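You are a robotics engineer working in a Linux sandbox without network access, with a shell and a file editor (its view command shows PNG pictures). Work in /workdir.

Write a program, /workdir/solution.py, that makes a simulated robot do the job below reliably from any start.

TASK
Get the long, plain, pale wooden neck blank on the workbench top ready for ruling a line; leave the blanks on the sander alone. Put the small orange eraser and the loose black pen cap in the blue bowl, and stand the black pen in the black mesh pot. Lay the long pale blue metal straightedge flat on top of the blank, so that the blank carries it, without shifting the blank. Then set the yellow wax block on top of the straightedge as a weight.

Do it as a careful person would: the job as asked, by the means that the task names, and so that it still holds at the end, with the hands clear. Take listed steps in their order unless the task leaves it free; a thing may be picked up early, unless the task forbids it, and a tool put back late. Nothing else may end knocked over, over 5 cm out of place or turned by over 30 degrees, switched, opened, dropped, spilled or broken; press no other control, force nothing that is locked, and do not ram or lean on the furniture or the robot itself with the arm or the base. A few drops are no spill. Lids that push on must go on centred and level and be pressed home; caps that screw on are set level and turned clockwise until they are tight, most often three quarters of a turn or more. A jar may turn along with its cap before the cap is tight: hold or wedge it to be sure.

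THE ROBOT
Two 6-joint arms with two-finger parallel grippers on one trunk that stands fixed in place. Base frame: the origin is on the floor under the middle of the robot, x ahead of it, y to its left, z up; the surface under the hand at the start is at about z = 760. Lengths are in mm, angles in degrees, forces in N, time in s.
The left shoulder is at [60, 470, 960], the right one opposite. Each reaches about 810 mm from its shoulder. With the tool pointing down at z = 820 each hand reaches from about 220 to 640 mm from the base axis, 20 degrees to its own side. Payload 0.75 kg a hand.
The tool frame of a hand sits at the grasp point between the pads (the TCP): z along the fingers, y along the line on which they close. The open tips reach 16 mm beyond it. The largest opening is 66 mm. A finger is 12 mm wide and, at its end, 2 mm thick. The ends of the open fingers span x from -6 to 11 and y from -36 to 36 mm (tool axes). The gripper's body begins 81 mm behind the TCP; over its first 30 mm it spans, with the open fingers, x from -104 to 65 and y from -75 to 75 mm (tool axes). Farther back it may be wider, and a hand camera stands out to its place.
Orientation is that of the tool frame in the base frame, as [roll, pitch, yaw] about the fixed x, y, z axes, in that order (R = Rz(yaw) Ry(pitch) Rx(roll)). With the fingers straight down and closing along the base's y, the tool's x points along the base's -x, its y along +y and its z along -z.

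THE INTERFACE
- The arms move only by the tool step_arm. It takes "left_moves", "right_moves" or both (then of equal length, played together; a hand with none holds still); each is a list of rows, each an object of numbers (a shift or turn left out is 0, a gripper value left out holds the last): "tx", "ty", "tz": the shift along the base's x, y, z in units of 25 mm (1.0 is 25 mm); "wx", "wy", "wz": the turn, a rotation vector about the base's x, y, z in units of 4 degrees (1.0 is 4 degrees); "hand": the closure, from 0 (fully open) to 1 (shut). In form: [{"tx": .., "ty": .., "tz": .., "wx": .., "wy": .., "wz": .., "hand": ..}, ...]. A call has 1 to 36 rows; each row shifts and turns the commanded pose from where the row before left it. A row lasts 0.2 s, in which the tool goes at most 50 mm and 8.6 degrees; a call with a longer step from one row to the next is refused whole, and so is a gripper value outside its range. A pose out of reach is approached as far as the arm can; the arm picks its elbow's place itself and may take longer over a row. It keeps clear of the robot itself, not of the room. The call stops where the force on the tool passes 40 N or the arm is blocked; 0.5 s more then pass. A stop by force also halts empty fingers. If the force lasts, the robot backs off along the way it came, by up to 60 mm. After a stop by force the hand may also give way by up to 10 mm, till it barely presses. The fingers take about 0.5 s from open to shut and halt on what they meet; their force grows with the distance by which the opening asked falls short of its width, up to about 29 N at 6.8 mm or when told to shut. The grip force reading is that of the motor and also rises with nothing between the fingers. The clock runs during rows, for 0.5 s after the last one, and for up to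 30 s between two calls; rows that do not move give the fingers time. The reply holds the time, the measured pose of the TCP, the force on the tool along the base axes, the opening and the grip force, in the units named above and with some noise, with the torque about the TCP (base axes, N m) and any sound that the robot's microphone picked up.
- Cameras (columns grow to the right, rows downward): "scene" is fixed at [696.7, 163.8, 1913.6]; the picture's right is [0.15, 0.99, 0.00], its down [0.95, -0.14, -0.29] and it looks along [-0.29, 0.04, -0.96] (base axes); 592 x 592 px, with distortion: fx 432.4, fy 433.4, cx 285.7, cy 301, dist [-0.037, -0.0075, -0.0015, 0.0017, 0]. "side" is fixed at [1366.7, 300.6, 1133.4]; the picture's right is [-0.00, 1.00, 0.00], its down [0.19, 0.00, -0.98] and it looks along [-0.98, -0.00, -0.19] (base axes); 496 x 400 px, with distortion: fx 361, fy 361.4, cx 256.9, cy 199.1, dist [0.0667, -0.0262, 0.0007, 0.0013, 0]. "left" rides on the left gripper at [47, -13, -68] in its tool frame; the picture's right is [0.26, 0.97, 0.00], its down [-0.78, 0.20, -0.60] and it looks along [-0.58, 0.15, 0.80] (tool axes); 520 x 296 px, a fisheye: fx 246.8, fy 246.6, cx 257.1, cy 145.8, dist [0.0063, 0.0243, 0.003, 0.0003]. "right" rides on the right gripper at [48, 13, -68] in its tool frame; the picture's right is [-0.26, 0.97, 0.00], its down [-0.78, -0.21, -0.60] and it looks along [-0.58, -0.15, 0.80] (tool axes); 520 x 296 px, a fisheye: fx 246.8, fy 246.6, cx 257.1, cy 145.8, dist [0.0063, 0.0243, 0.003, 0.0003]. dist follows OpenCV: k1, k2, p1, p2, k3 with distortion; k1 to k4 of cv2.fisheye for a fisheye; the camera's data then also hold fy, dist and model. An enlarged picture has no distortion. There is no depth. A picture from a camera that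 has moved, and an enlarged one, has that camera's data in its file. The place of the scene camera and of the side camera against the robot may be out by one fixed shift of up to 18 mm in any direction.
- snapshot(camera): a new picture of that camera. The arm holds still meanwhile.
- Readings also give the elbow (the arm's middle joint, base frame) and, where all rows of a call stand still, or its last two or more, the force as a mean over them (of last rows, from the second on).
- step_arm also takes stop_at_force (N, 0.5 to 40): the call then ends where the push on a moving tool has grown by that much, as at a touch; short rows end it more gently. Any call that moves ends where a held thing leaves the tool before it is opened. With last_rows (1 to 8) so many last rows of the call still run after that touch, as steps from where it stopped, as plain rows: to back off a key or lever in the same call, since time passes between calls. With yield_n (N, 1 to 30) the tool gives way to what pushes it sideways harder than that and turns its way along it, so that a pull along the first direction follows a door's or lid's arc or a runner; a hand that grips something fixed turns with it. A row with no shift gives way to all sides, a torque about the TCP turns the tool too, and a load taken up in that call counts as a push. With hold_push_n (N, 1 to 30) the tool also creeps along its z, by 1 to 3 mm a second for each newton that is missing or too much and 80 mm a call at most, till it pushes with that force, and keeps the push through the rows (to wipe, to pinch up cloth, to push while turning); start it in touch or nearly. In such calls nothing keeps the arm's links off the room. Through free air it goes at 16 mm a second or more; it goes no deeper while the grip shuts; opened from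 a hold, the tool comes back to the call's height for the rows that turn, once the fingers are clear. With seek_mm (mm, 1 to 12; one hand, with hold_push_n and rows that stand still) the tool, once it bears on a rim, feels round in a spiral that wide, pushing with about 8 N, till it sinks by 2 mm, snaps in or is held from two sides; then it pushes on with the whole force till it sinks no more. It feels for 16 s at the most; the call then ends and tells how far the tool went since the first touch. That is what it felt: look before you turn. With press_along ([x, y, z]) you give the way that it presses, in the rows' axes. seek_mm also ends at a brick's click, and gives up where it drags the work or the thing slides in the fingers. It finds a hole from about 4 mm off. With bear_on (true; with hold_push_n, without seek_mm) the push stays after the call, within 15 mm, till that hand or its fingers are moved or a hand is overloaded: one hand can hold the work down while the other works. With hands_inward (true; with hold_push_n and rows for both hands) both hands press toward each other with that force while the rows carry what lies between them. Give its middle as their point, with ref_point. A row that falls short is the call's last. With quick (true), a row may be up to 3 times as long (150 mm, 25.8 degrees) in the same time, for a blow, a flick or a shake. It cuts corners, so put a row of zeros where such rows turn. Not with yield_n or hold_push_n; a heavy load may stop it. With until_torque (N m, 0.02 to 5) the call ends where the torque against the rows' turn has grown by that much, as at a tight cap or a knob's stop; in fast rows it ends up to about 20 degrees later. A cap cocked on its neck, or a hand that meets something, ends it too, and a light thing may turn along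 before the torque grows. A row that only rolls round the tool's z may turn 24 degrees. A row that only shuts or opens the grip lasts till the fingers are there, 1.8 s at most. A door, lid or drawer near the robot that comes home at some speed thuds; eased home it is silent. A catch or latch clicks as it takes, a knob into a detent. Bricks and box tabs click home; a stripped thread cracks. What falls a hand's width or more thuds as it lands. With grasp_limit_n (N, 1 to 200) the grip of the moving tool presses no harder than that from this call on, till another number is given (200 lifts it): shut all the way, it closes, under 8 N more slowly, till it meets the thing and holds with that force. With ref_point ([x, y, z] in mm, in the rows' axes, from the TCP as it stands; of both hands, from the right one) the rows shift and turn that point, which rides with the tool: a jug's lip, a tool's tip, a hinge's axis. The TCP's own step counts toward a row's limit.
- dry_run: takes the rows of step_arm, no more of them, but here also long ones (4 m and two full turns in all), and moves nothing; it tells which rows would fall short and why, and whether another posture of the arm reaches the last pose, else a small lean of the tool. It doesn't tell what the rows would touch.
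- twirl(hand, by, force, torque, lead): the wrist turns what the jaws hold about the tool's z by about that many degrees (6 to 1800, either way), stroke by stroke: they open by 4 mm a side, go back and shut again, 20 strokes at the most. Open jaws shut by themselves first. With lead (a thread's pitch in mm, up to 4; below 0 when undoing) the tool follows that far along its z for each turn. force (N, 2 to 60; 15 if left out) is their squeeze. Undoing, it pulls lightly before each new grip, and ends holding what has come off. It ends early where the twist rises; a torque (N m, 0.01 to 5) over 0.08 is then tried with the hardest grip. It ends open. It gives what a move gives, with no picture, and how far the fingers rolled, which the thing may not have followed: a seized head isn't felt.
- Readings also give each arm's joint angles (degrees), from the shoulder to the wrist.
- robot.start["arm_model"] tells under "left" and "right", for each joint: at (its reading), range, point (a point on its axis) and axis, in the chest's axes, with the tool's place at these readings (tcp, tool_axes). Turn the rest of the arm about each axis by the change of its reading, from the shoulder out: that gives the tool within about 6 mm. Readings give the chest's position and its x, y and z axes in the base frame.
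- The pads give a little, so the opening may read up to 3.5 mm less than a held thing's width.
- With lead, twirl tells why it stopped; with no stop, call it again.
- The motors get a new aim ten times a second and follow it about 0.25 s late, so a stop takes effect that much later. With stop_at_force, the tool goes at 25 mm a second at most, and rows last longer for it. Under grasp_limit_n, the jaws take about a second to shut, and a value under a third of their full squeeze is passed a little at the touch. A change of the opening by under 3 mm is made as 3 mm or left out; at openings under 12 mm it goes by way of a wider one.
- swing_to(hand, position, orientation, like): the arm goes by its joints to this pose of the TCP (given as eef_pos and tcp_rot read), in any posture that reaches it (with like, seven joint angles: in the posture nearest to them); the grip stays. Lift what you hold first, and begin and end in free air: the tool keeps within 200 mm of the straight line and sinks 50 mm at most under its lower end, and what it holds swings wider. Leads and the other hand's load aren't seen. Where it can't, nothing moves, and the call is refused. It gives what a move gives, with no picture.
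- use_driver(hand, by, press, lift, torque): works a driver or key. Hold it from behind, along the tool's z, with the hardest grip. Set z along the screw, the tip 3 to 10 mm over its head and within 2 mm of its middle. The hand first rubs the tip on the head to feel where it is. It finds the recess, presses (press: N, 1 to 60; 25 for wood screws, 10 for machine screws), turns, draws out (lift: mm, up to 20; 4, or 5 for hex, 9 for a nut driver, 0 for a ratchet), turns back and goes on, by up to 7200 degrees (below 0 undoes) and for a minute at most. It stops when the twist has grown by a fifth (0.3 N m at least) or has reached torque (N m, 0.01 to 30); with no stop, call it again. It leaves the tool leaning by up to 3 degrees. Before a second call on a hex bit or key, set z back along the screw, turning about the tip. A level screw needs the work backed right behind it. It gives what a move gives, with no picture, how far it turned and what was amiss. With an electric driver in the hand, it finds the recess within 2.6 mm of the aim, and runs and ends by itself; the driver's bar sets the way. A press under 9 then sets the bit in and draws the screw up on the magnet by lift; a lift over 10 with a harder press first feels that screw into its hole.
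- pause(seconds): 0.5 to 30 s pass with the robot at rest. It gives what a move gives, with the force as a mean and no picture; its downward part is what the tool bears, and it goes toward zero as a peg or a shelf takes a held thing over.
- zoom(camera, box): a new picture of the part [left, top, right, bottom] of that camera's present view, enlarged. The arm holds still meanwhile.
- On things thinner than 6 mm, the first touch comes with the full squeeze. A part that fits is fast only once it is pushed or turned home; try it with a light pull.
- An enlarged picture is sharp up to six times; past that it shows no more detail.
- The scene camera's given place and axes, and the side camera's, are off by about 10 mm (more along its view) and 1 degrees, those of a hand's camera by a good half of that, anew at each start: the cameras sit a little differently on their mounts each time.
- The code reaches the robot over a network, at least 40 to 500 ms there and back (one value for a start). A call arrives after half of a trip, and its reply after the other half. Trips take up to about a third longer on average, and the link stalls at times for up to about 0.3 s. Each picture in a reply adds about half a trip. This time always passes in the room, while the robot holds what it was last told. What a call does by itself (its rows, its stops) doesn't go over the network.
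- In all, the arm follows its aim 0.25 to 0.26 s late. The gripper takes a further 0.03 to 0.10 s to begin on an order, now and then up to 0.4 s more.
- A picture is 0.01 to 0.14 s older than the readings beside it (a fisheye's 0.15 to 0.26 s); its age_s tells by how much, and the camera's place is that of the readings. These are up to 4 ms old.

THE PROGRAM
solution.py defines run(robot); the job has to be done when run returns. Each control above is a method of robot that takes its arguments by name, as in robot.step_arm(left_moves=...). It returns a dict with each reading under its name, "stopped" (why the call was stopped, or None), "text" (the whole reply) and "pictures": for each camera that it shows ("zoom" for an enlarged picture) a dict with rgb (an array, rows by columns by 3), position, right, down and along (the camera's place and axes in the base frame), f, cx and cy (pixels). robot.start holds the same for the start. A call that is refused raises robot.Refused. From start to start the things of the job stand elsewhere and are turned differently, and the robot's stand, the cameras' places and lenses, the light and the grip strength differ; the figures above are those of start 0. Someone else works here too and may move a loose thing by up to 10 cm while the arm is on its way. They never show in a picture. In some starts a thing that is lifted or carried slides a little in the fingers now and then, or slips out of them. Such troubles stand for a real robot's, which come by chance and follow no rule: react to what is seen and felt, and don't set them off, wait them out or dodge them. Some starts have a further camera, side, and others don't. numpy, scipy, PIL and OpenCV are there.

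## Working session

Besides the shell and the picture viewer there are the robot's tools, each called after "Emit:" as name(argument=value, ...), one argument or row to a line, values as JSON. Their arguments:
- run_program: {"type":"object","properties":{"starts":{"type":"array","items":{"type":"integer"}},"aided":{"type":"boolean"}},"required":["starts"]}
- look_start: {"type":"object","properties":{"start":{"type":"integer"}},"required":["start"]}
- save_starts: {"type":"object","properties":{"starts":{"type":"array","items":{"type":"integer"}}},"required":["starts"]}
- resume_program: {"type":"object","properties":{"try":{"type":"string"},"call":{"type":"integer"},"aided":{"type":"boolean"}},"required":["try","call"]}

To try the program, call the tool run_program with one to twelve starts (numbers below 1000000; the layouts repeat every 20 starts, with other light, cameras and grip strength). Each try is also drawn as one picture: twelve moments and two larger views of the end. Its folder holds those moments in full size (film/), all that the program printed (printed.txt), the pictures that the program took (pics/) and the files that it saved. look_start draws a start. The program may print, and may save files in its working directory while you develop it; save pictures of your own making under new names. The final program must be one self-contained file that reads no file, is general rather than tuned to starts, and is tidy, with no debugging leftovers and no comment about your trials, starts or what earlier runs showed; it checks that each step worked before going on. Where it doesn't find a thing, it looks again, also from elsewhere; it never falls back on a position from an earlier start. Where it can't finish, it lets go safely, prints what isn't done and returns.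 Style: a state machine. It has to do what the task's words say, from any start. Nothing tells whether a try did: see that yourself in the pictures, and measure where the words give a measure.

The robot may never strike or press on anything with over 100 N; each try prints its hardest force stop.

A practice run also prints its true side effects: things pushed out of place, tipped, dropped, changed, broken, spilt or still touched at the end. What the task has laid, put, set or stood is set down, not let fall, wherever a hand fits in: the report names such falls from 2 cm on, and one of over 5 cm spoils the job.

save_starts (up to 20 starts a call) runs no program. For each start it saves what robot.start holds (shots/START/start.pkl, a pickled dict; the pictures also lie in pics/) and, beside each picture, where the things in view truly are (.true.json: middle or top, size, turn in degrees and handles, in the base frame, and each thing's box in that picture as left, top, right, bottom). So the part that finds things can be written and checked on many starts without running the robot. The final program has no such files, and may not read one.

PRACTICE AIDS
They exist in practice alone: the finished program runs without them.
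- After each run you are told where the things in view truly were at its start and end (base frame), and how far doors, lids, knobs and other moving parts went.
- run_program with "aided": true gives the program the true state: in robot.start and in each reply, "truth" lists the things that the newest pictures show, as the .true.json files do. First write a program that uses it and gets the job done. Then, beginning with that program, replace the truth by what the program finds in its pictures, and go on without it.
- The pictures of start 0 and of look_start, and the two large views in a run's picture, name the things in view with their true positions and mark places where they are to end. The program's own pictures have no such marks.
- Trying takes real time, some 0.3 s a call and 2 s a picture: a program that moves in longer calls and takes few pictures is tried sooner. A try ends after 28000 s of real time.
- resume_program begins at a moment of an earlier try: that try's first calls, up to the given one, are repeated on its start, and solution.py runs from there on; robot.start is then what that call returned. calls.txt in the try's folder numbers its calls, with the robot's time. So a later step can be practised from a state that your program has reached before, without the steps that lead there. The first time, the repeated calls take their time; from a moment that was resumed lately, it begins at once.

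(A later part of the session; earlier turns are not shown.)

```bash
cd /workdir && wc -l src/*.py && cat dev/build.sh && ls runs
```

```text
  1460 src/main.py
   262 src/p1_base.py
    98 src/p2_bars.py
   143 src/p3_things.py
   204 src/p4_calib.py
   118 src/p5_world.py
   149 src/p6_plan.py
   136 src/p7_arm.py
   350 src/p8_job.py
  2920 total
#!/bin/bash
cd /workdir/src; cat p[0-9]*.py > main.py; cat main.py ../dev/tail.py > ../solution.py
002_start0
003_start0
003_start1
003_start3
004_start13
004_start2
004_start5
004_start6
007_start0
008_start0
```

```bash
cd /workdir && cat src/p1_base.py src/p2_bars.py
```

```text
"""Get a neck blank ready for ruling a line.

The left arm puts the eraser and the pen cap in the bowl, stands the pen in the pot, lays the
straightedge on the blank and sets the wax block on the straightedge.

The scene camera finds the things and maps the texture of the bench. The hand camera is matched
against that map, which calibrates the cameras and the arm. A state machine (class Job) then
takes the steps in order, looks before each grasp and set-down, and checks each result.

Lengths are in mm, angles in degrees, forces in N. Poses are 4 x 4 matrices in the base frame.
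"""
from dataclasses import dataclass
from enum import Enum, auto
from itertools import product
from typing import Callable

import cv2
import numpy as np
from scipy.ndimage import distance_transform_edt, map_coordinates
from scipy.optimize import least_squares
from scipy.spatial.transform import Rotation

BENCH = 760.0                   # height of the bench top
BAR_HEIGHT = 22.0               # of the blank and of the straightedge
BAR_TOP = BENCH + BAR_HEIGHT
OPEN = 66.0                     # widest opening of the gripper
X, Y, Z = np.eye(3)


class Setback(Exception):
    """A step did not go as planned; the message tells what was seen or felt."""


# ---------------------------------------------------------------------------------- geometry

def rotation(vector):
    return cv2.Rodrigues(np.radians(np.asarray(vector, float)))[0]


def frame(position, axes=np.eye(3)):
    pose = np.eye(4)
    pose[:3, :3], pose[:3, 3] = axes, position
    return pose


def carry(pose, points):
    """Points given in the frame `pose`, expressed in its parent frame."""
    return np.asarray(points, float) @ pose[:3, :3].T + pose[:3, 3]


def displaced(pose, change):
    """The pose shifted by change[:3] and turned on the spot by the rotation vector change[3:]."""
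    return frame(pose[:3, 3] + change[:3], rotation(change[3:]) @ pose[:3, :3])


def raised(pose, height):
    return frame(pose[:3, 3] + height * Z, pose[:3, :3])


def difference(goal, pose):
    """The change that displaces `pose` to `goal`."""
    turn = Rotation.from_matrix(goal[:3, :3] @ pose[:3, :3].T).as_rotvec(degrees=True)
    return np.r_[goal[:3, 3] - pose[:3, 3], turn]


def heading(vector):
    return np.degrees(np.arctan2(vector[1], vector[0]))


def wrapped(angle):
    return (angle + 180) % 360 - 180


def plane_grid(low, high, level, step):
    """Points of a level grid; rows run along x, columns along y."""
    xs, ys = np.meshgrid(*(np.arange(a, b, step) for a, b in zip(low, high)), indexing='ij')
    return np.stack([xs, ys, np.full_like(xs, level, dtype=float)], -1)


def climb(score, start, steps, halvings):
    """Pattern search for the highest score near `start`."""
    best, top = np.array(start, float), score(start)
    moves = np.diag(np.array(steps, float))
    moves = moves[moves.any(axis=1)]
    for _ in range(halvings):
        for _ in range(25):
            before = top
            for move in (*moves, *-moves):
                value = score(best + move)
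                if value > top:
                    best, top = best + move, value
            if top == before:
                break
        moves = moves / 2
    return best, top


# ---------------------------------------------------------------------------------- the arm's shape

class Kinematics:
    """Waist, shoulder, elbow and a spherical wrist, with the sizes that the robot reports."""

    USED = [0, 1, 3, 4, 5, 6]       # the third of the seven joint readings is a dummy

    def __init__(self, start):
        model = start['arm_model']['left']
        shoulder, elbow, wrist = np.array(model['point'], float)[[1, 3, 5]]
        waist, lift = model['at'][:2]
        self.shoulder = shoulder + start['chest position']
        self.upper = (elbow - shoulder) @ rotation(-waist * Z) @ rotation(lift * Y)
        self.forearm = np.linalg.norm(wrist - elbow)
        self.hand = np.linalg.norm(model['tcp'] - wrist)
        self.limits = np.array(model['range'], float)[self.USED]

    def links(self, joints):
        """Elbow, wrist and tool pose."""
        waist = rotation(-joints[0] * Z)
        elbow = self.shoulder + waist @ rotation(joints[1] * Y) @ self.upper
        axes = waist @ rotation((joints[1] + joints[2]) * Y)
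        wrist = elbow + self.forearm * axes[:, 2]
        axes = axes @ rotation(-joints[3] * Z) @ rotation(joints[4] * Y) @ rotation(-joints[5] * Z)
        return elbow, wrist, frame(wrist + self.hand * axes[:, 2], axes)

    def forward(self, joints):
        return self.links(joints)[2]

    def to_wrist(self, pose):
        return pose[:3, 3] - self.hand * pose[:3, 2] - self.shoulder

    def inverse(self, pose):
        """Joint angles with the elbow up and the wrist bent down."""
        arm = self.to_wrist(pose)
        upper = np.linalg.norm(self.upper)
        span = min(np.linalg.norm(arm), upper + self.forearm - 1)
        inner = np.degrees(np.arccos((upper**2 + span**2 - self.forearm**2) / (2 * upper * span)))
        outer = np.degrees(np.arccos((self.forearm**2 + span**2 - upper**2) / (2 * self.forearm * span)))
        pitch = heading([arm[2], np.hypot(*arm[:2])])
        waist, lift = -heading(arm), pitch - inner - heading(self.upper[[2, 0]])
        axes = (rotation(-waist * Z) @ rotation((pitch + outer) * Y)).T @ pose[:3, :3]
        return np.array([waist, lift, pitch + outer - lift, -heading(axes[:, 2]),
                         np.degrees(np.arccos(np.clip(axes[2, 2], -1, 1))),
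                         -heading([-axes[2, 0], axes[2, 1]])])


TIP = np.array([2.0, 0.0, 16.0])    # middle of the fingertips in the tool frame
TIP_WIDTH = 10.0


def finger_points(gap, side):
    """Points on the skin of one finger, in the tool frame."""
    sections = [(0, -5, 5, 1.5), (11, -8.5, 7.5, 6), (22, -12, 10, 10.5), (33, -16, 12, 15),
                (45, -20, 17, 21), (58, -25, 23, 26), (72, -27, 24, 28)]
    return np.array([TIP + [x, side * (gap / 2 + y), -back] for back, low, high, thick in sections
                     for x, y in product((low, (low + high) / 2, high), (0, thick))])


def finger_outline(gap):
    """Points on the edges by which the hand camera sees the fingers against the bench."""
    points = []
    for side in (-1, 1):
        inner, half = side * gap / 2, TIP_WIDTH / 2
        points += [[x, inner, 0] for x in (-half / 2, 0, half / 2)] + [[half, inner + 0.75 * side, 0]]
        for back in np.linspace(2, 32, 9):
            points.append([half + 0.21 * back, inner + side * (1.5 + 0.42 * back), -back])
            points.append([-half - 0.33 * back, inner + side * 0.09 * back, -back])
    return TIP + np.array(points)


HAND_BODY = np.array([*product(np.linspace(-104, 65, 8), np.linspace(-75, 75, 7), [-81]),
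                      *product((-113, 65), (-40, 0, 40), (-110, -150)),
                      *product((32, 62), (-28, 2), (-53, -68))], float)


def hand_points(gap):
    return np.vstack([finger_points(gap, -1), finger_points(gap, 1), HAND_BODY])


# ---------------------------------------------------------------------------------- pictures

class Camera:
    """One picture with its lens and pose; `hidden` marks the pixels that the robot covers."""

    def __init__(self, picture):
        self.rgb = picture['rgb']
        axes = np.array([picture['right'], picture['down'], picture['along']], float).T
        self.given = frame(picture['position'], Rotation.from_matrix(axes).as_matrix())
        self.pose = self.given
        self.focal = np.array([picture['f'], picture.get('fy', picture['f'])])
        self.centre = np.array([picture['cx'], picture['cy']])
        self.distortion = np.array(picture.get('dist', np.zeros(5)), float)
        self.fisheye = picture.get('model') == 'fisheye'
        self.hidden = np.zeros(self.rgb.shape[:2], np.uint8)

    def project(self, points, pose=None):
        pose = self.pose if pose is None else pose
        x, y, z = np.moveaxis((points - pose[:3, 3]) @ pose[:3, :3], -1, 0)
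        k = self.distortion
        if self.fisheye:
            radius = np.maximum(np.hypot(x, y), 1e-9)
            angle = np.minimum(np.arctan2(radius, z), 1.5)
            scale = angle * np.polyval([*k[3::-1], 1], angle**2) / radius
            u, v = x * scale, y * scale
        else:
            x, y = x / z, y / z
            square = np.minimum(x * x + y * y, 1.5)
            scale = np.polyval([k[4], k[1], k[0], 1], square)
            u = x * scale + 2 * k[2] * x * y + k[3] * (square + 2 * x * x)
            v = y * scale + 2 * k[3] * x * y + k[2] * (square + 2 * y * y)
        return np.stack([u, v], -1) * self.focal + self.centre

    def hide(self, points, margin):
        """Mark the convex outline of these points, widened by `margin` pixels, as covered."""
        outline = cv2.convexHull(np.round(self.project(points)).astype(np.int32))
        cv2.fillConvexPoly(self.hidden, outline, 1)
        cv2.polylines(self.hidden, [outline], True, 1, 2 * margin)

    def sample(self, grid):
        """The colours at a grid of points, and which of them are in sight."""
        pixels = self.project(grid).astype(np.float32)
        covered = cv2.remap(self.hidden, pixels, None, cv2.INTER_NEAREST, borderValue=1)
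        colours = cv2.remap(self.rgb, pixels, None, cv2.INTER_CUBIC, borderMode=cv2.BORDER_REPLICATE)
        return colours.astype(np.float32), covered == 0


class View:
    """Pictures taken from one place; the later ones are enlarged parts of the first."""

    def __init__(self, cameras):
        self.cameras = cameras
        self.white = np.full(3, 128.0)

    @property
    def eye(self):
        return self.cameras[0].pose[:3, 3]

    def sample(self, grid):
        """Colours relative to the bench's own, and which points are in sight."""
        colours, seen = self.cameras[0].sample(grid)
        for camera in self.cameras[1:]:
            detail, shown = camera.sample(grid)
            colours[shown], seen = detail[shown], seen | shown
        return ((colours + 6) / (self.white + 6)).astype(np.float32), seen

    def balance(self, bench_points):
        """Take the colour of the bare bench as white."""
        colours, seen = self.cameras[0].sample(bench_points)
        colours = colours[seen]
        if len(colours) < 20:
            colours = self.cameras[0].rgb.reshape(-1, 3)
        lightness = colours.mean(axis=1)
        self.white = np.median(colours[lightness >= 0.6 * np.percentile(lightness, 85)], axis=0)
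        return self


def disc(diameter):
    return cv2.getStructuringElement(cv2.MORPH_ELLIPSE, (int(diameter) | 1,) * 2)


def ramp(value, zero, one):
    return np.clip((value - zero) / (one - zero), 0, 1).astype(np.float32)


# ---------------------------------------------------------------------------------- the two long bars

@dataclass(eq=False)
class Bar:
    """The top face of the blank or of the straightedge."""
    name: str
    length: float
    widths: tuple               # at its two ends
    blueness: float             # how much blue counts, besides lightness, in telling it from the rest
    pose: np.ndarray = None     # middle of the top face, x along the bar

    @property
    def body(self):
        return block(self.length, max(self.widths), -BAR_HEIGHT)

    def outline(self, widths):
        """Points round the top face in the bar's frame, with their outward normals."""
        points, normals = [], []
        for side, width in zip((-1, 1), widths):
            for along in np.linspace(-0.49, 0.49, 70):
                points.append([along * self.length, side * np.interp(along, (-0.5, 0.5), widths) / 2, 0])
                normals.append(side * Y)
            for across in np.linspace(-0.4, 0.4, 8):
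                points.append([side * self.length / 2, across * width, 0])
                normals.append(side * X)
        return np.array(points), np.array(normals)

    def local(self, points):
        return (points - self.pose[:3, 3]) @ self.pose[:3, :3]

    def inset(self, points):
        """How far inside the outline the points lie, seen from above."""
        local = self.local(points)
        half = np.interp(local[..., 0] / self.length, (-0.5, 0.5), self.widths) / 2
        return np.minimum(half - np.abs(local[..., 1]), self.length / 2 - np.abs(local[..., 0]))

    def shade(self, view, grid):
        colours, seen = view.sample(grid)
        logs = np.log(colours)
        return logs[..., 1] + self.blueness * (logs[..., 2] - logs[..., 0]), seen

    def contrast(self, view, points, normals, depth):
        """The mean step in shade across the outline, from -1 to 1."""
        depths = depth * np.array([-1, -0.5, 0.5, 1])[:, None, None]
        shade, seen = self.shade(view, points + depths * normals)
        step = (shade[:2].mean(axis=0) - shade[2:].mean(axis=0)) / 0.25
        return (np.tanh(step) * seen.all(axis=0)).mean()

    def search(self, view, level, beside):
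        """A rough (x, y, yaw) anywhere in front of the arm, but not on the bar `beside`."""
        step = 4.0
        grid = plane_grid((100, -400), (800, 1200), level, step)
        shade, seen = self.shade(view, grid)
        seen = cv2.erode(seen.astype(np.uint8), disc(5))
        slopes = [np.tanh(slope / 0.06) * seen for slope in np.gradient(cv2.GaussianBlur(shade, (0, 0), 1))]
        points, normals = self.outline([np.mean(self.widths)] * 2)
        half = np.array([0.25, 0.52]) * self.length // step
        taken = 0 if beside is None else 1e3 * (beside.inset(grid) > -10)
        best = (-np.inf,)
        for yaw in np.arange(70, 110.1, 0.7):
            turn = rotation(yaw * Z)[:2]
            cells = tuple(np.round(points @ turn.T / step + half).astype(int).T)
            score = -taken
            for slope, weights in zip(slopes, turn @ normals.T):
                kernel = np.zeros((2 * half + 1).astype(int), np.float32)
                np.add.at(kernel, cells, -weights)
                score = score + cv2.filter2D(slope, -1, kernel, borderType=cv2.BORDER_CONSTANT)
            if score.max() > best[0]:
                best = (score.max(), *grid[np.unravel_index(score.argmax(), score.shape)][:2], yaw)
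        return best[1:]

    def fit(self, view, guess, level, stretch):
        """Refine (x, y, yaw); `stretch` leaves the picture's scale free."""
        fits = []
        for widths in {self.widths, self.widths[::-1]}:
            points, normals = self.outline(widths)

            def score(values, depth):
                pose = frame([*values[:2], level], rotation(values[2] * Z))
                return self.contrast(view, carry(pose, points * values[3]), normals @ pose[:3, :3].T, depth)

            values = [*guess, 1.0]
            for depth in (10, 5, 2.5):
                steps = np.array([0.4, 0.8, 0.06, 0.002 * stretch]) * depth
                values, top = climb(lambda values: score(values, depth), values, steps, 3)
            fits.append((score(values, 5) + top, values, widths))
        quality, values, widths = max(fits, key=lambda fit: fit[0])
        return quality / 2, frame([*values[:2], level], rotation(values[2] * Z)), widths

    def locate(self, view, level=BAR_TOP, beside=None, stretch=False):
        """Find the bar with its top at this level, and tell whether that succeeded."""
        quality, pose, widths = self.fit(view, self.search(view, level, beside), level, stretch)
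        self.quality = quality
        if quality > 0.4:
            self.pose, self.widths = pose, widths
        return quality > 0.4
```

```bash
cd /workdir && cat src/p3_things.py src/p4_calib.py
```

```text
# ---------------------------------------------------------------------------------- the loose things

def tinted(hue, spread, weak, strong):
    """Evidence from hue and saturation, both taken in the plane of log(r/g) and log(g/b)."""
    def evidence(colours, step):
        logs = np.log(cv2.GaussianBlur(colours, (0, 0), 0.8))
        chroma = [logs[..., 0] - logs[..., 1], logs[..., 1] - logs[..., 2]]
        off_hue = np.abs(wrapped(heading(chroma) - hue))
        return (ramp(np.hypot(*chroma), weak, strong) * ramp(off_hue, spread + 8, spread)
                * ramp(colours.max(axis=-1), 0.2, 0.3))
    return evidence


def thin_and_black(colours, step):
    """Darker than its surroundings, and neither wide nor as long as the gap between the bars."""
    value = cv2.morphologyEx(colours.max(axis=-1), cv2.MORPH_OPEN, disc(5 / step))
    surround = np.minimum(*(cv2.morphologyEx(value, cv2.MORPH_CLOSE, shape)
                            for shape in (disc(24 / step), np.ones((1, int(170 / step) | 1)))))
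    return ramp(value / surround, 0.7, 0.45) * ramp(value, 0.65, 0.45)


def black_mesh(colours, step):
    solid = cv2.morphologyEx(colours.max(axis=-1), cv2.MORPH_OPEN, disc(7 / step))
    logs = np.log(cv2.GaussianBlur(colours, (0, 0), 3 / step))
    return ramp(solid, 0.85, 0.65) * ramp(np.ptp(logs, axis=-1), 0.38, 0.24)


def block(length, width, height):
    return np.array([*product((-length / 2, length / 2), (-width / 2, width / 2), (0, height))])


def circle(radius, count=24):
    angles = np.linspace(0, 2 * np.pi, count, endpoint=False)
    return radius * np.c_[np.cos(angles), np.sin(angles)]


def rod(*sections):
    """A lying round body from (place along it, radius) pairs."""
    thickest = max(radius for _, radius in sections)
    return np.array([[x, y, z + thickest] for x, radius in sections for y, z in circle(radius, 8)])


def vessel(*sections):
    """A standing round body from (height, radius) pairs."""
    return np.array([[x, y, z] for z, radius in sections for x, y in circle(radius)])


@dataclass(eq=False)
class Thing:
    """A loose thing: its shape, how it is recognised, and where it was last seen."""
    name: str
    body: np.ndarray            # convex; x along the thing, z up from what it rests on
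    evidence: Callable          # of colours and grid step: from 0 to 1, how like the thing each looks
    period: int                 # the turn after which it is the same; 0 if it is round
    hull: np.ndarray = None     # the part that the evidence shows, if not the whole body
    mark: tuple = None          # a point and its colour, which tell the two ends apart
    pose: np.ndarray = None

    MARGIN = 16                 # width of the band round the outline that must look unlike it

    def __post_init__(self):
        self.hull = self.body if self.hull is None else self.hull

    @property
    def size(self):
        return np.ptp(self.hull, axis=0)

    @property
    def position(self):
        return self.pose[:3, 3]

    def outside(self, pose, eye, grid):
        """How far the grid's points lie outside the outline that the thing shows to the eye."""
        points = carry(pose, self.hull) - eye
        flat = eye[:2] + points[:, :2] * (grid[0, 0, 2] - eye[2]) / points[:, 2:]
        corners = cv2.convexHull(flat.astype(np.float32))[:, 0]
        edges = np.roll(corners, -1, axis=0) - corners
        normals = edges[:, ::-1] * [1, -1] / np.linalg.norm(edges, axis=1, keepdims=True)
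        return (grid[..., :2] @ normals.T - (corners * normals).sum(axis=1)).max(axis=-1)

    def look(self, view, low, high, level, step):
        """A grid at half the thing's height, the evidence on it and what of it is in sight."""
        grid = plane_grid(low, high, level + self.size[2] / 2, step)
        colours, seen = view.sample(grid)
        if seen.any():
            colours = colours[tuple(distance_transform_edt(~seen, return_distances=False, return_indices=True))]
        return grid, self.evidence(colours, step) * seen, seen

    def candidates(self, view, low, high, level, allowed):
        """The most likely (x, y, yaw) between the corners `low` and `high`."""
        step = np.clip(self.size.min() / 6, 1.5, 3)
        reach = np.linalg.norm(self.size) / 2 + self.MARGIN
        centre = (low + high) / 2
        grid, evidence, seen = self.look(view, low - reach, high + reach, level, step)
        patch = plane_grid(centre - reach, centre + reach, grid[0, 0, 2], step)
        yaws = np.arange(0, np.clip(self.period, 1, 180), min(15, 700 / self.size[0]))
        scores = []
        for yaw in yaws:
            outside = self.outside(frame([*centre, level], rotation(yaw * Z)), view.eye, patch)
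            inner, whole = (outside < 0).astype(np.float32), (outside < self.MARGIN).astype(np.float32)
            hit, stray, shown = (cv2.filter2D(image, -1, kernel, borderType=cv2.BORDER_CONSTANT)
                                 for image, kernel in ((evidence, inner), (evidence, whole - inner),
                                                       (seen.astype(np.float32), inner)))
            scores.append(hit / (np.maximum(shown, 0.5 * inner.sum()) + stray))
        scores = np.array(scores)
        best = scores.max(axis=0) * allowed(grid) * ((low <= grid[..., :2]) & (grid[..., :2] <= high)).all(axis=-1)
        for _ in range(3):
            cell = np.unravel_index(best.argmax(), best.shape)
            if best[cell] < 0.25:
                return
            for flip in range(0, max(self.period, 1), 180):
                yield [*grid[cell][:2], yaws[scores[:, cell[0], cell[1]].argmax()] + flip]
            best[np.linalg.norm(grid - grid[cell], axis=-1) < self.size[0] / 2] = 0

    def fit(self, view, guess, level):
        """Refine (x, y, yaw). Gives the overlap of outline and evidence, and the pose."""
        step = np.clip(self.size.min() / 12, 1, 2.5)
        start = frame([*guess[:2], level], rotation(guess[2] * Z))
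        reach = np.linalg.norm(self.size) / 2 + 40
        grid, evidence, seen = self.look(view, start[:2, 3] - reach, start[:2, 3] + reach, level, step)
        near = self.outside(start, view.eye, grid) < self.MARGIN + 20
        grid, evidence, seen = grid[near][None], evidence[near], seen[near]

        def placed(values):
            return start @ frame([*values[:2], 0], rotation(values[2] * Z))

        def overlap(values, margin):
            outside = self.outside(placed(values), view.eye, grid)[0]
            inner = ramp(outside, step, -step)
            stray = evidence @ (ramp(outside, margin + step, margin) - inner)
            return evidence @ inner / (max(seen @ inner, 0.35 * inner.sum()) + stray)

        steps = [4 * step, 2 * step, 250 / self.size[0] * bool(self.period)]
        values, _ = climb(lambda values: overlap(values, 6), np.zeros(3), steps, 4)
        quality = overlap(values, self.MARGIN)
        if self.mark is not None:
            point, colour = self.mark
            patch = carry(placed(values), plane_grid((-6, -6), (7, 7), 0, 3.0) + point)
            off_colour = np.linalg.norm(np.median(view.sample(patch)[0], axis=(0, 1)) - colour)
            quality += 0.05 * (1 - min(off_colour / 0.4, 1))
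        return quality, placed(values)


# ---------------------------------------------------------------------------------- calibration

def texture(colours, seen):
    """Band-passed lightness, zero where nothing is seen."""
    weight = seen.astype(np.float32)
    lightness = np.log(colours.mean(axis=-1) + 0.1) * weight
    fine, broad = (cv2.GaussianBlur(lightness, (0, 0), sigma)
                   / np.maximum(cv2.GaussianBlur(weight, (0, 0), sigma), 1e-3) for sigma in (1, 5))
    return (fine - broad) * weight


class BenchMap:
    """The texture of the bench and of the bars' tops at 1 mm a cell, from the scene camera."""

    HALF = 16                   # half the side of a patch that is matched

    def __init__(self, view, blank, straightedge):
        self.eye = view.eye
        self.layers = {}
        low, high = blank.pose[:2, 3] - [180, 540], blank.pose[:2, 3] + [420, 540]
        for level in (BENCH, BAR_TOP):
            grid = plane_grid(low, high, level, 1.0)
            colours, seen = view.sample(grid)
            if level == BENCH:
                bare = np.abs(np.log(cv2.GaussianBlur(colours, (0, 0), 3))).max(axis=-1) < 0.33
                seen &= cv2.erode(bare.astype(np.uint8), disc(15)) > 0
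                seen &= blank.local(grid)[..., 1] < -45
            else:
                seen &= np.maximum(blank.inset(grid), straightedge.inset(grid)) > 2
            self.layers[level] = (grid, texture(colours, seen), seen)

    def forget_bars(self):
        self.layers.pop(BAR_TOP, None)

    def match(self, camera, to_world, radius):
        """Map points and the pixels at which the camera shows them, sought within `radius` mm."""
        points, pixels = [], []
        half, wide = self.HALF, self.HALF + radius
        for grid, mapped, usable in self.layers.values():
            world = to_world(grid)
            colours, seen = camera.sample(world)
            offset = world - camera.pose[:3, 3]
            seen &= (offset**2).sum(axis=-1) < -3.0 * camera.focal[0] * offset[..., 2]
            if radius < 8:
                seen &= usable
            found = np.pad(texture(colours / 128, seen), radius)
            cover = cv2.blur((seen & usable).astype(np.float32), (2 * half + 1,) * 2,
                             borderType=cv2.BORDER_CONSTANT)
            cells = np.argwhere(cover[half:-half:11, half:-half:half] > 0.85) * [11, half] + half
            for i, j in cells[::len(cells) // 110 + 1]:
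                scores = cv2.matchTemplate(found[i - half:i + wide + radius + 1, j - half:j + wide + radius + 1],
                                           mapped[i - half:i + half + 1, j - half:j + half + 1],
                                           cv2.TM_CCOEFF_NORMED)
                a, b = np.unravel_index(scores.argmax(), scores.shape)
                if scores[a, b] < 0.5 or min(a, b) == 0 or max(a, b) == 2 * radius:
                    continue
                shift = [peak - radius + (low - high) / (2 * (low + high - 2 * top) - 1e-9)
                         for peak, (low, top, high) in ((a, scores[a - 1:a + 2, b]), (b, scores[a, b - 1:b + 2]))]
                points.append(grid[i, j])
                pixels.append(camera.project(to_world(grid[i, j] + [*shift, 0])))
        return np.reshape(points, (-1, 3)), np.reshape(pixels, (-1, 2))


@dataclass
class Sight:
    """A hand picture that was matched against the map."""
    camera: Camera
    reading: np.ndarray         # the tool pose as the motors read it
    joints: np.ndarray
    points: np.ndarray
    pixels: np.ndarray


class Calibration:
    """What the robot's readings get wrong, estimated from the hand camera's pictures.

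    The unknowns are the scene camera's pose, the hand camera's mount, an offset for each joint,
    the height of the robot's stand and, for each picture, a small pose error of its own.
    """

    SCENE, MOUNT, OFFSETS, STAND = slice(0, 6), slice(6, 12), slice(12, 18), 18
    SPREAD = np.array([12, 12, 20, 1, 1, 1] + [6, 6, 6, 0.5, 0.5, 0.5] + [2] * 6 + [2])
    SIGHT_SPREAD = np.array([0.8, 0.8, 0.8, 0.1, 0.1, 0.1])

    def __init__(self, kinematics, mount):
        self.kinematics = kinematics
        self.nominal_mount = mount
        self.values = np.zeros(len(self.SPREAD))
        self.local = np.eye(4)      # what the newest picture adds to the model
        self.sights = []
        self.map = None
        self.finger_misfit = lambda change: np.zeros(1)

    def scene_pose(self, camera):
        return displaced(camera.given, self.values[self.SCENE])

    def mount(self, values):
        return displaced(self.nominal_mount, values[self.MOUNT])

    def modelled_tool(self, reading, joints, values):
        forward = self.kinematics.forward
        error = forward(joints + values[self.OFFSETS]) @ np.linalg.inv(forward(joints))
        return raised(error @ reading, values[self.STAND])

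    def true_tool(self, reading, joints):
        return self.local @ self.modelled_tool(reading, joints, self.values)

    def joints_for(self, tool):
        """The joint readings at which the tool truly has this pose."""
        modelled = raised(np.linalg.inv(self.local) @ tool, -self.values[self.STAND])
        return self.kinematics.inverse(modelled) - self.values[self.OFFSETS]

    def to_world(self, points, values=None):
        """Where map points truly lie."""
        change = (self.values if values is None else values)[self.SCENE]
        rays = (points - self.map.eye) @ rotation(change[3:]).T
        eye = self.map.eye + change[:3]
        return eye + rays * (points[..., 2:] - eye[2]) / rays[..., 2:]

    def fit_fingers(self, cameras, gap):
        """Find the camera's mount from the outline of the open fingers, dark in every picture."""
        greys = [camera.rgb.mean(axis=-1) for camera in cameras]
        lightest = np.max([grey / np.percentile(grey, 75) for grey in greys], axis=0)
        dark = cv2.resize(lightest, None, fx=3, fy=3, interpolation=cv2.INTER_CUBIC) < 0.55
        distance = np.where(dark, 0.5 - distance_transform_edt(dark), distance_transform_edt(~dark) - 0.5) / 3
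        distance, outline = cv2.GaussianBlur(distance, (0, 0), 1.5), finger_outline(gap)

        def misfit(change):
            pixels = cameras[0].project(outline, displaced(self.nominal_mount, change))
            return map_coordinates(distance, 3 * pixels.T[::-1] + 1, order=1, mode='nearest') / 0.6

        spread = self.SPREAD[self.MOUNT]
        fit = min((least_squares(lambda change: np.r_[misfit(change), change / spread], [x, y, 0, 0, 0, 0],
                                 loss='soft_l1', x_scale=spread) for x, y in product((-10, 0, 10), repeat=2)),
                  key=lambda fit: fit.cost)
        good = np.mean(np.abs(misfit(fit.x)) < 1.5) > 0.85
        if good:
            self.values[self.MOUNT], self.finger_misfit = fit.x, misfit
        return good

    def resect(self, camera, points, pixels, spread):
        """Move the camera to the pose that most matches agree on; tell which ones do."""
        world, start = self.to_world(points), camera.pose

        def misfit(change):
            return camera.project(world, displaced(start, change)) - pixels

        error = misfit(np.zeros(6))
        slopes = np.stack([misfit(change) - error for change in np.diag(spread) / 100], -1) * 100
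        triples = np.random.default_rng(0).integers(len(points), size=(3000, 3))
        rows, wanted = slopes[triples].reshape(-1, 6, 6), -error[triples].reshape(-1, 6, 1)
        trials = np.linalg.solve(rows.swapaxes(1, 2) @ rows + np.eye(6), rows.swapaxes(1, 2) @ wanted)[..., 0]
        agreed = np.linalg.norm(error + np.einsum('pij,tj->tpi', slopes, trials), axis=-1) < 3
        best = agreed.sum(axis=1).argmax()
        change = least_squares(lambda change: np.r_[misfit(change)[agreed[best]].ravel(), change / spread],
                               trials[best] * spread, loss='cauchy', f_scale=0.7, x_scale=spread).x
        camera.pose = displaced(start, change)
        return np.linalg.norm(misfit(change), axis=1) < 1.5

    def place(self, camera, joints):
        """Give a hand picture its true pose, by the map if it matches, else by the model."""
        reading = camera.given @ np.linalg.inv(self.nominal_mount)
        expected = self.true_tool(reading, joints) @ self.mount(self.values)
        camera.pose = expected
        for radius in (10, 4) if len(self.sights) >= 3 else (75, 20, 8, 4):
            points, pixels = self.map.match(camera, self.to_world, radius)
            spread = np.repeat([0.5, 0.08], 3) * radius
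            agreed = self.resect(camera, points, pixels, spread) if len(points) >= 8 else []
            if sum(agreed) < 6:
                break
        self.dbg = (sum(agreed), len(agreed))
        if sum(agreed) < max(15, 0.5 * len(agreed)):
            camera.pose = expected
            return False
        self.sights.append(Sight(camera, reading, joints, points[agreed], pixels[agreed]))
        del self.sights[5:-4]
        self.adjust()
        return True

    def adjust(self):
        """Fit all unknowns to the matched pictures and the fingers' outline."""
        count = len(self.SPREAD)
        spread = np.r_[self.SPREAD, np.tile(self.SIGHT_SPREAD, len(self.sights))]

        def modelled(sight, values):
            return self.modelled_tool(sight.reading, sight.joints, values) @ self.mount(values)

        def misfit(values):
            parts = [values / spread, self.finger_misfit(values[self.MOUNT])]
            for sight, own in zip(self.sights, values[count:].reshape(-1, 6)):
                pixels = sight.camera.project(self.to_world(sight.points, values),
                                              displaced(modelled(sight, values), own))
                parts.append((pixels - sight.pixels).ravel() / (0.07 * np.sqrt(len(pixels) + 20)))
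            return np.concatenate(parts)

        start = np.r_[self.values, np.zeros(len(spread) - count)]
        values = least_squares(misfit, start, x_scale=spread, ftol=1e-4, max_nfev=15).x
        newest = self.sights[-1]
        newest.camera.pose = displaced(modelled(newest, values), values[-6:])
        self.values = values[:count]
        self.local = newest.camera.pose @ np.linalg.inv(modelled(newest, values))
        self.dbg2 = values[count:].reshape(-1, 6)
```

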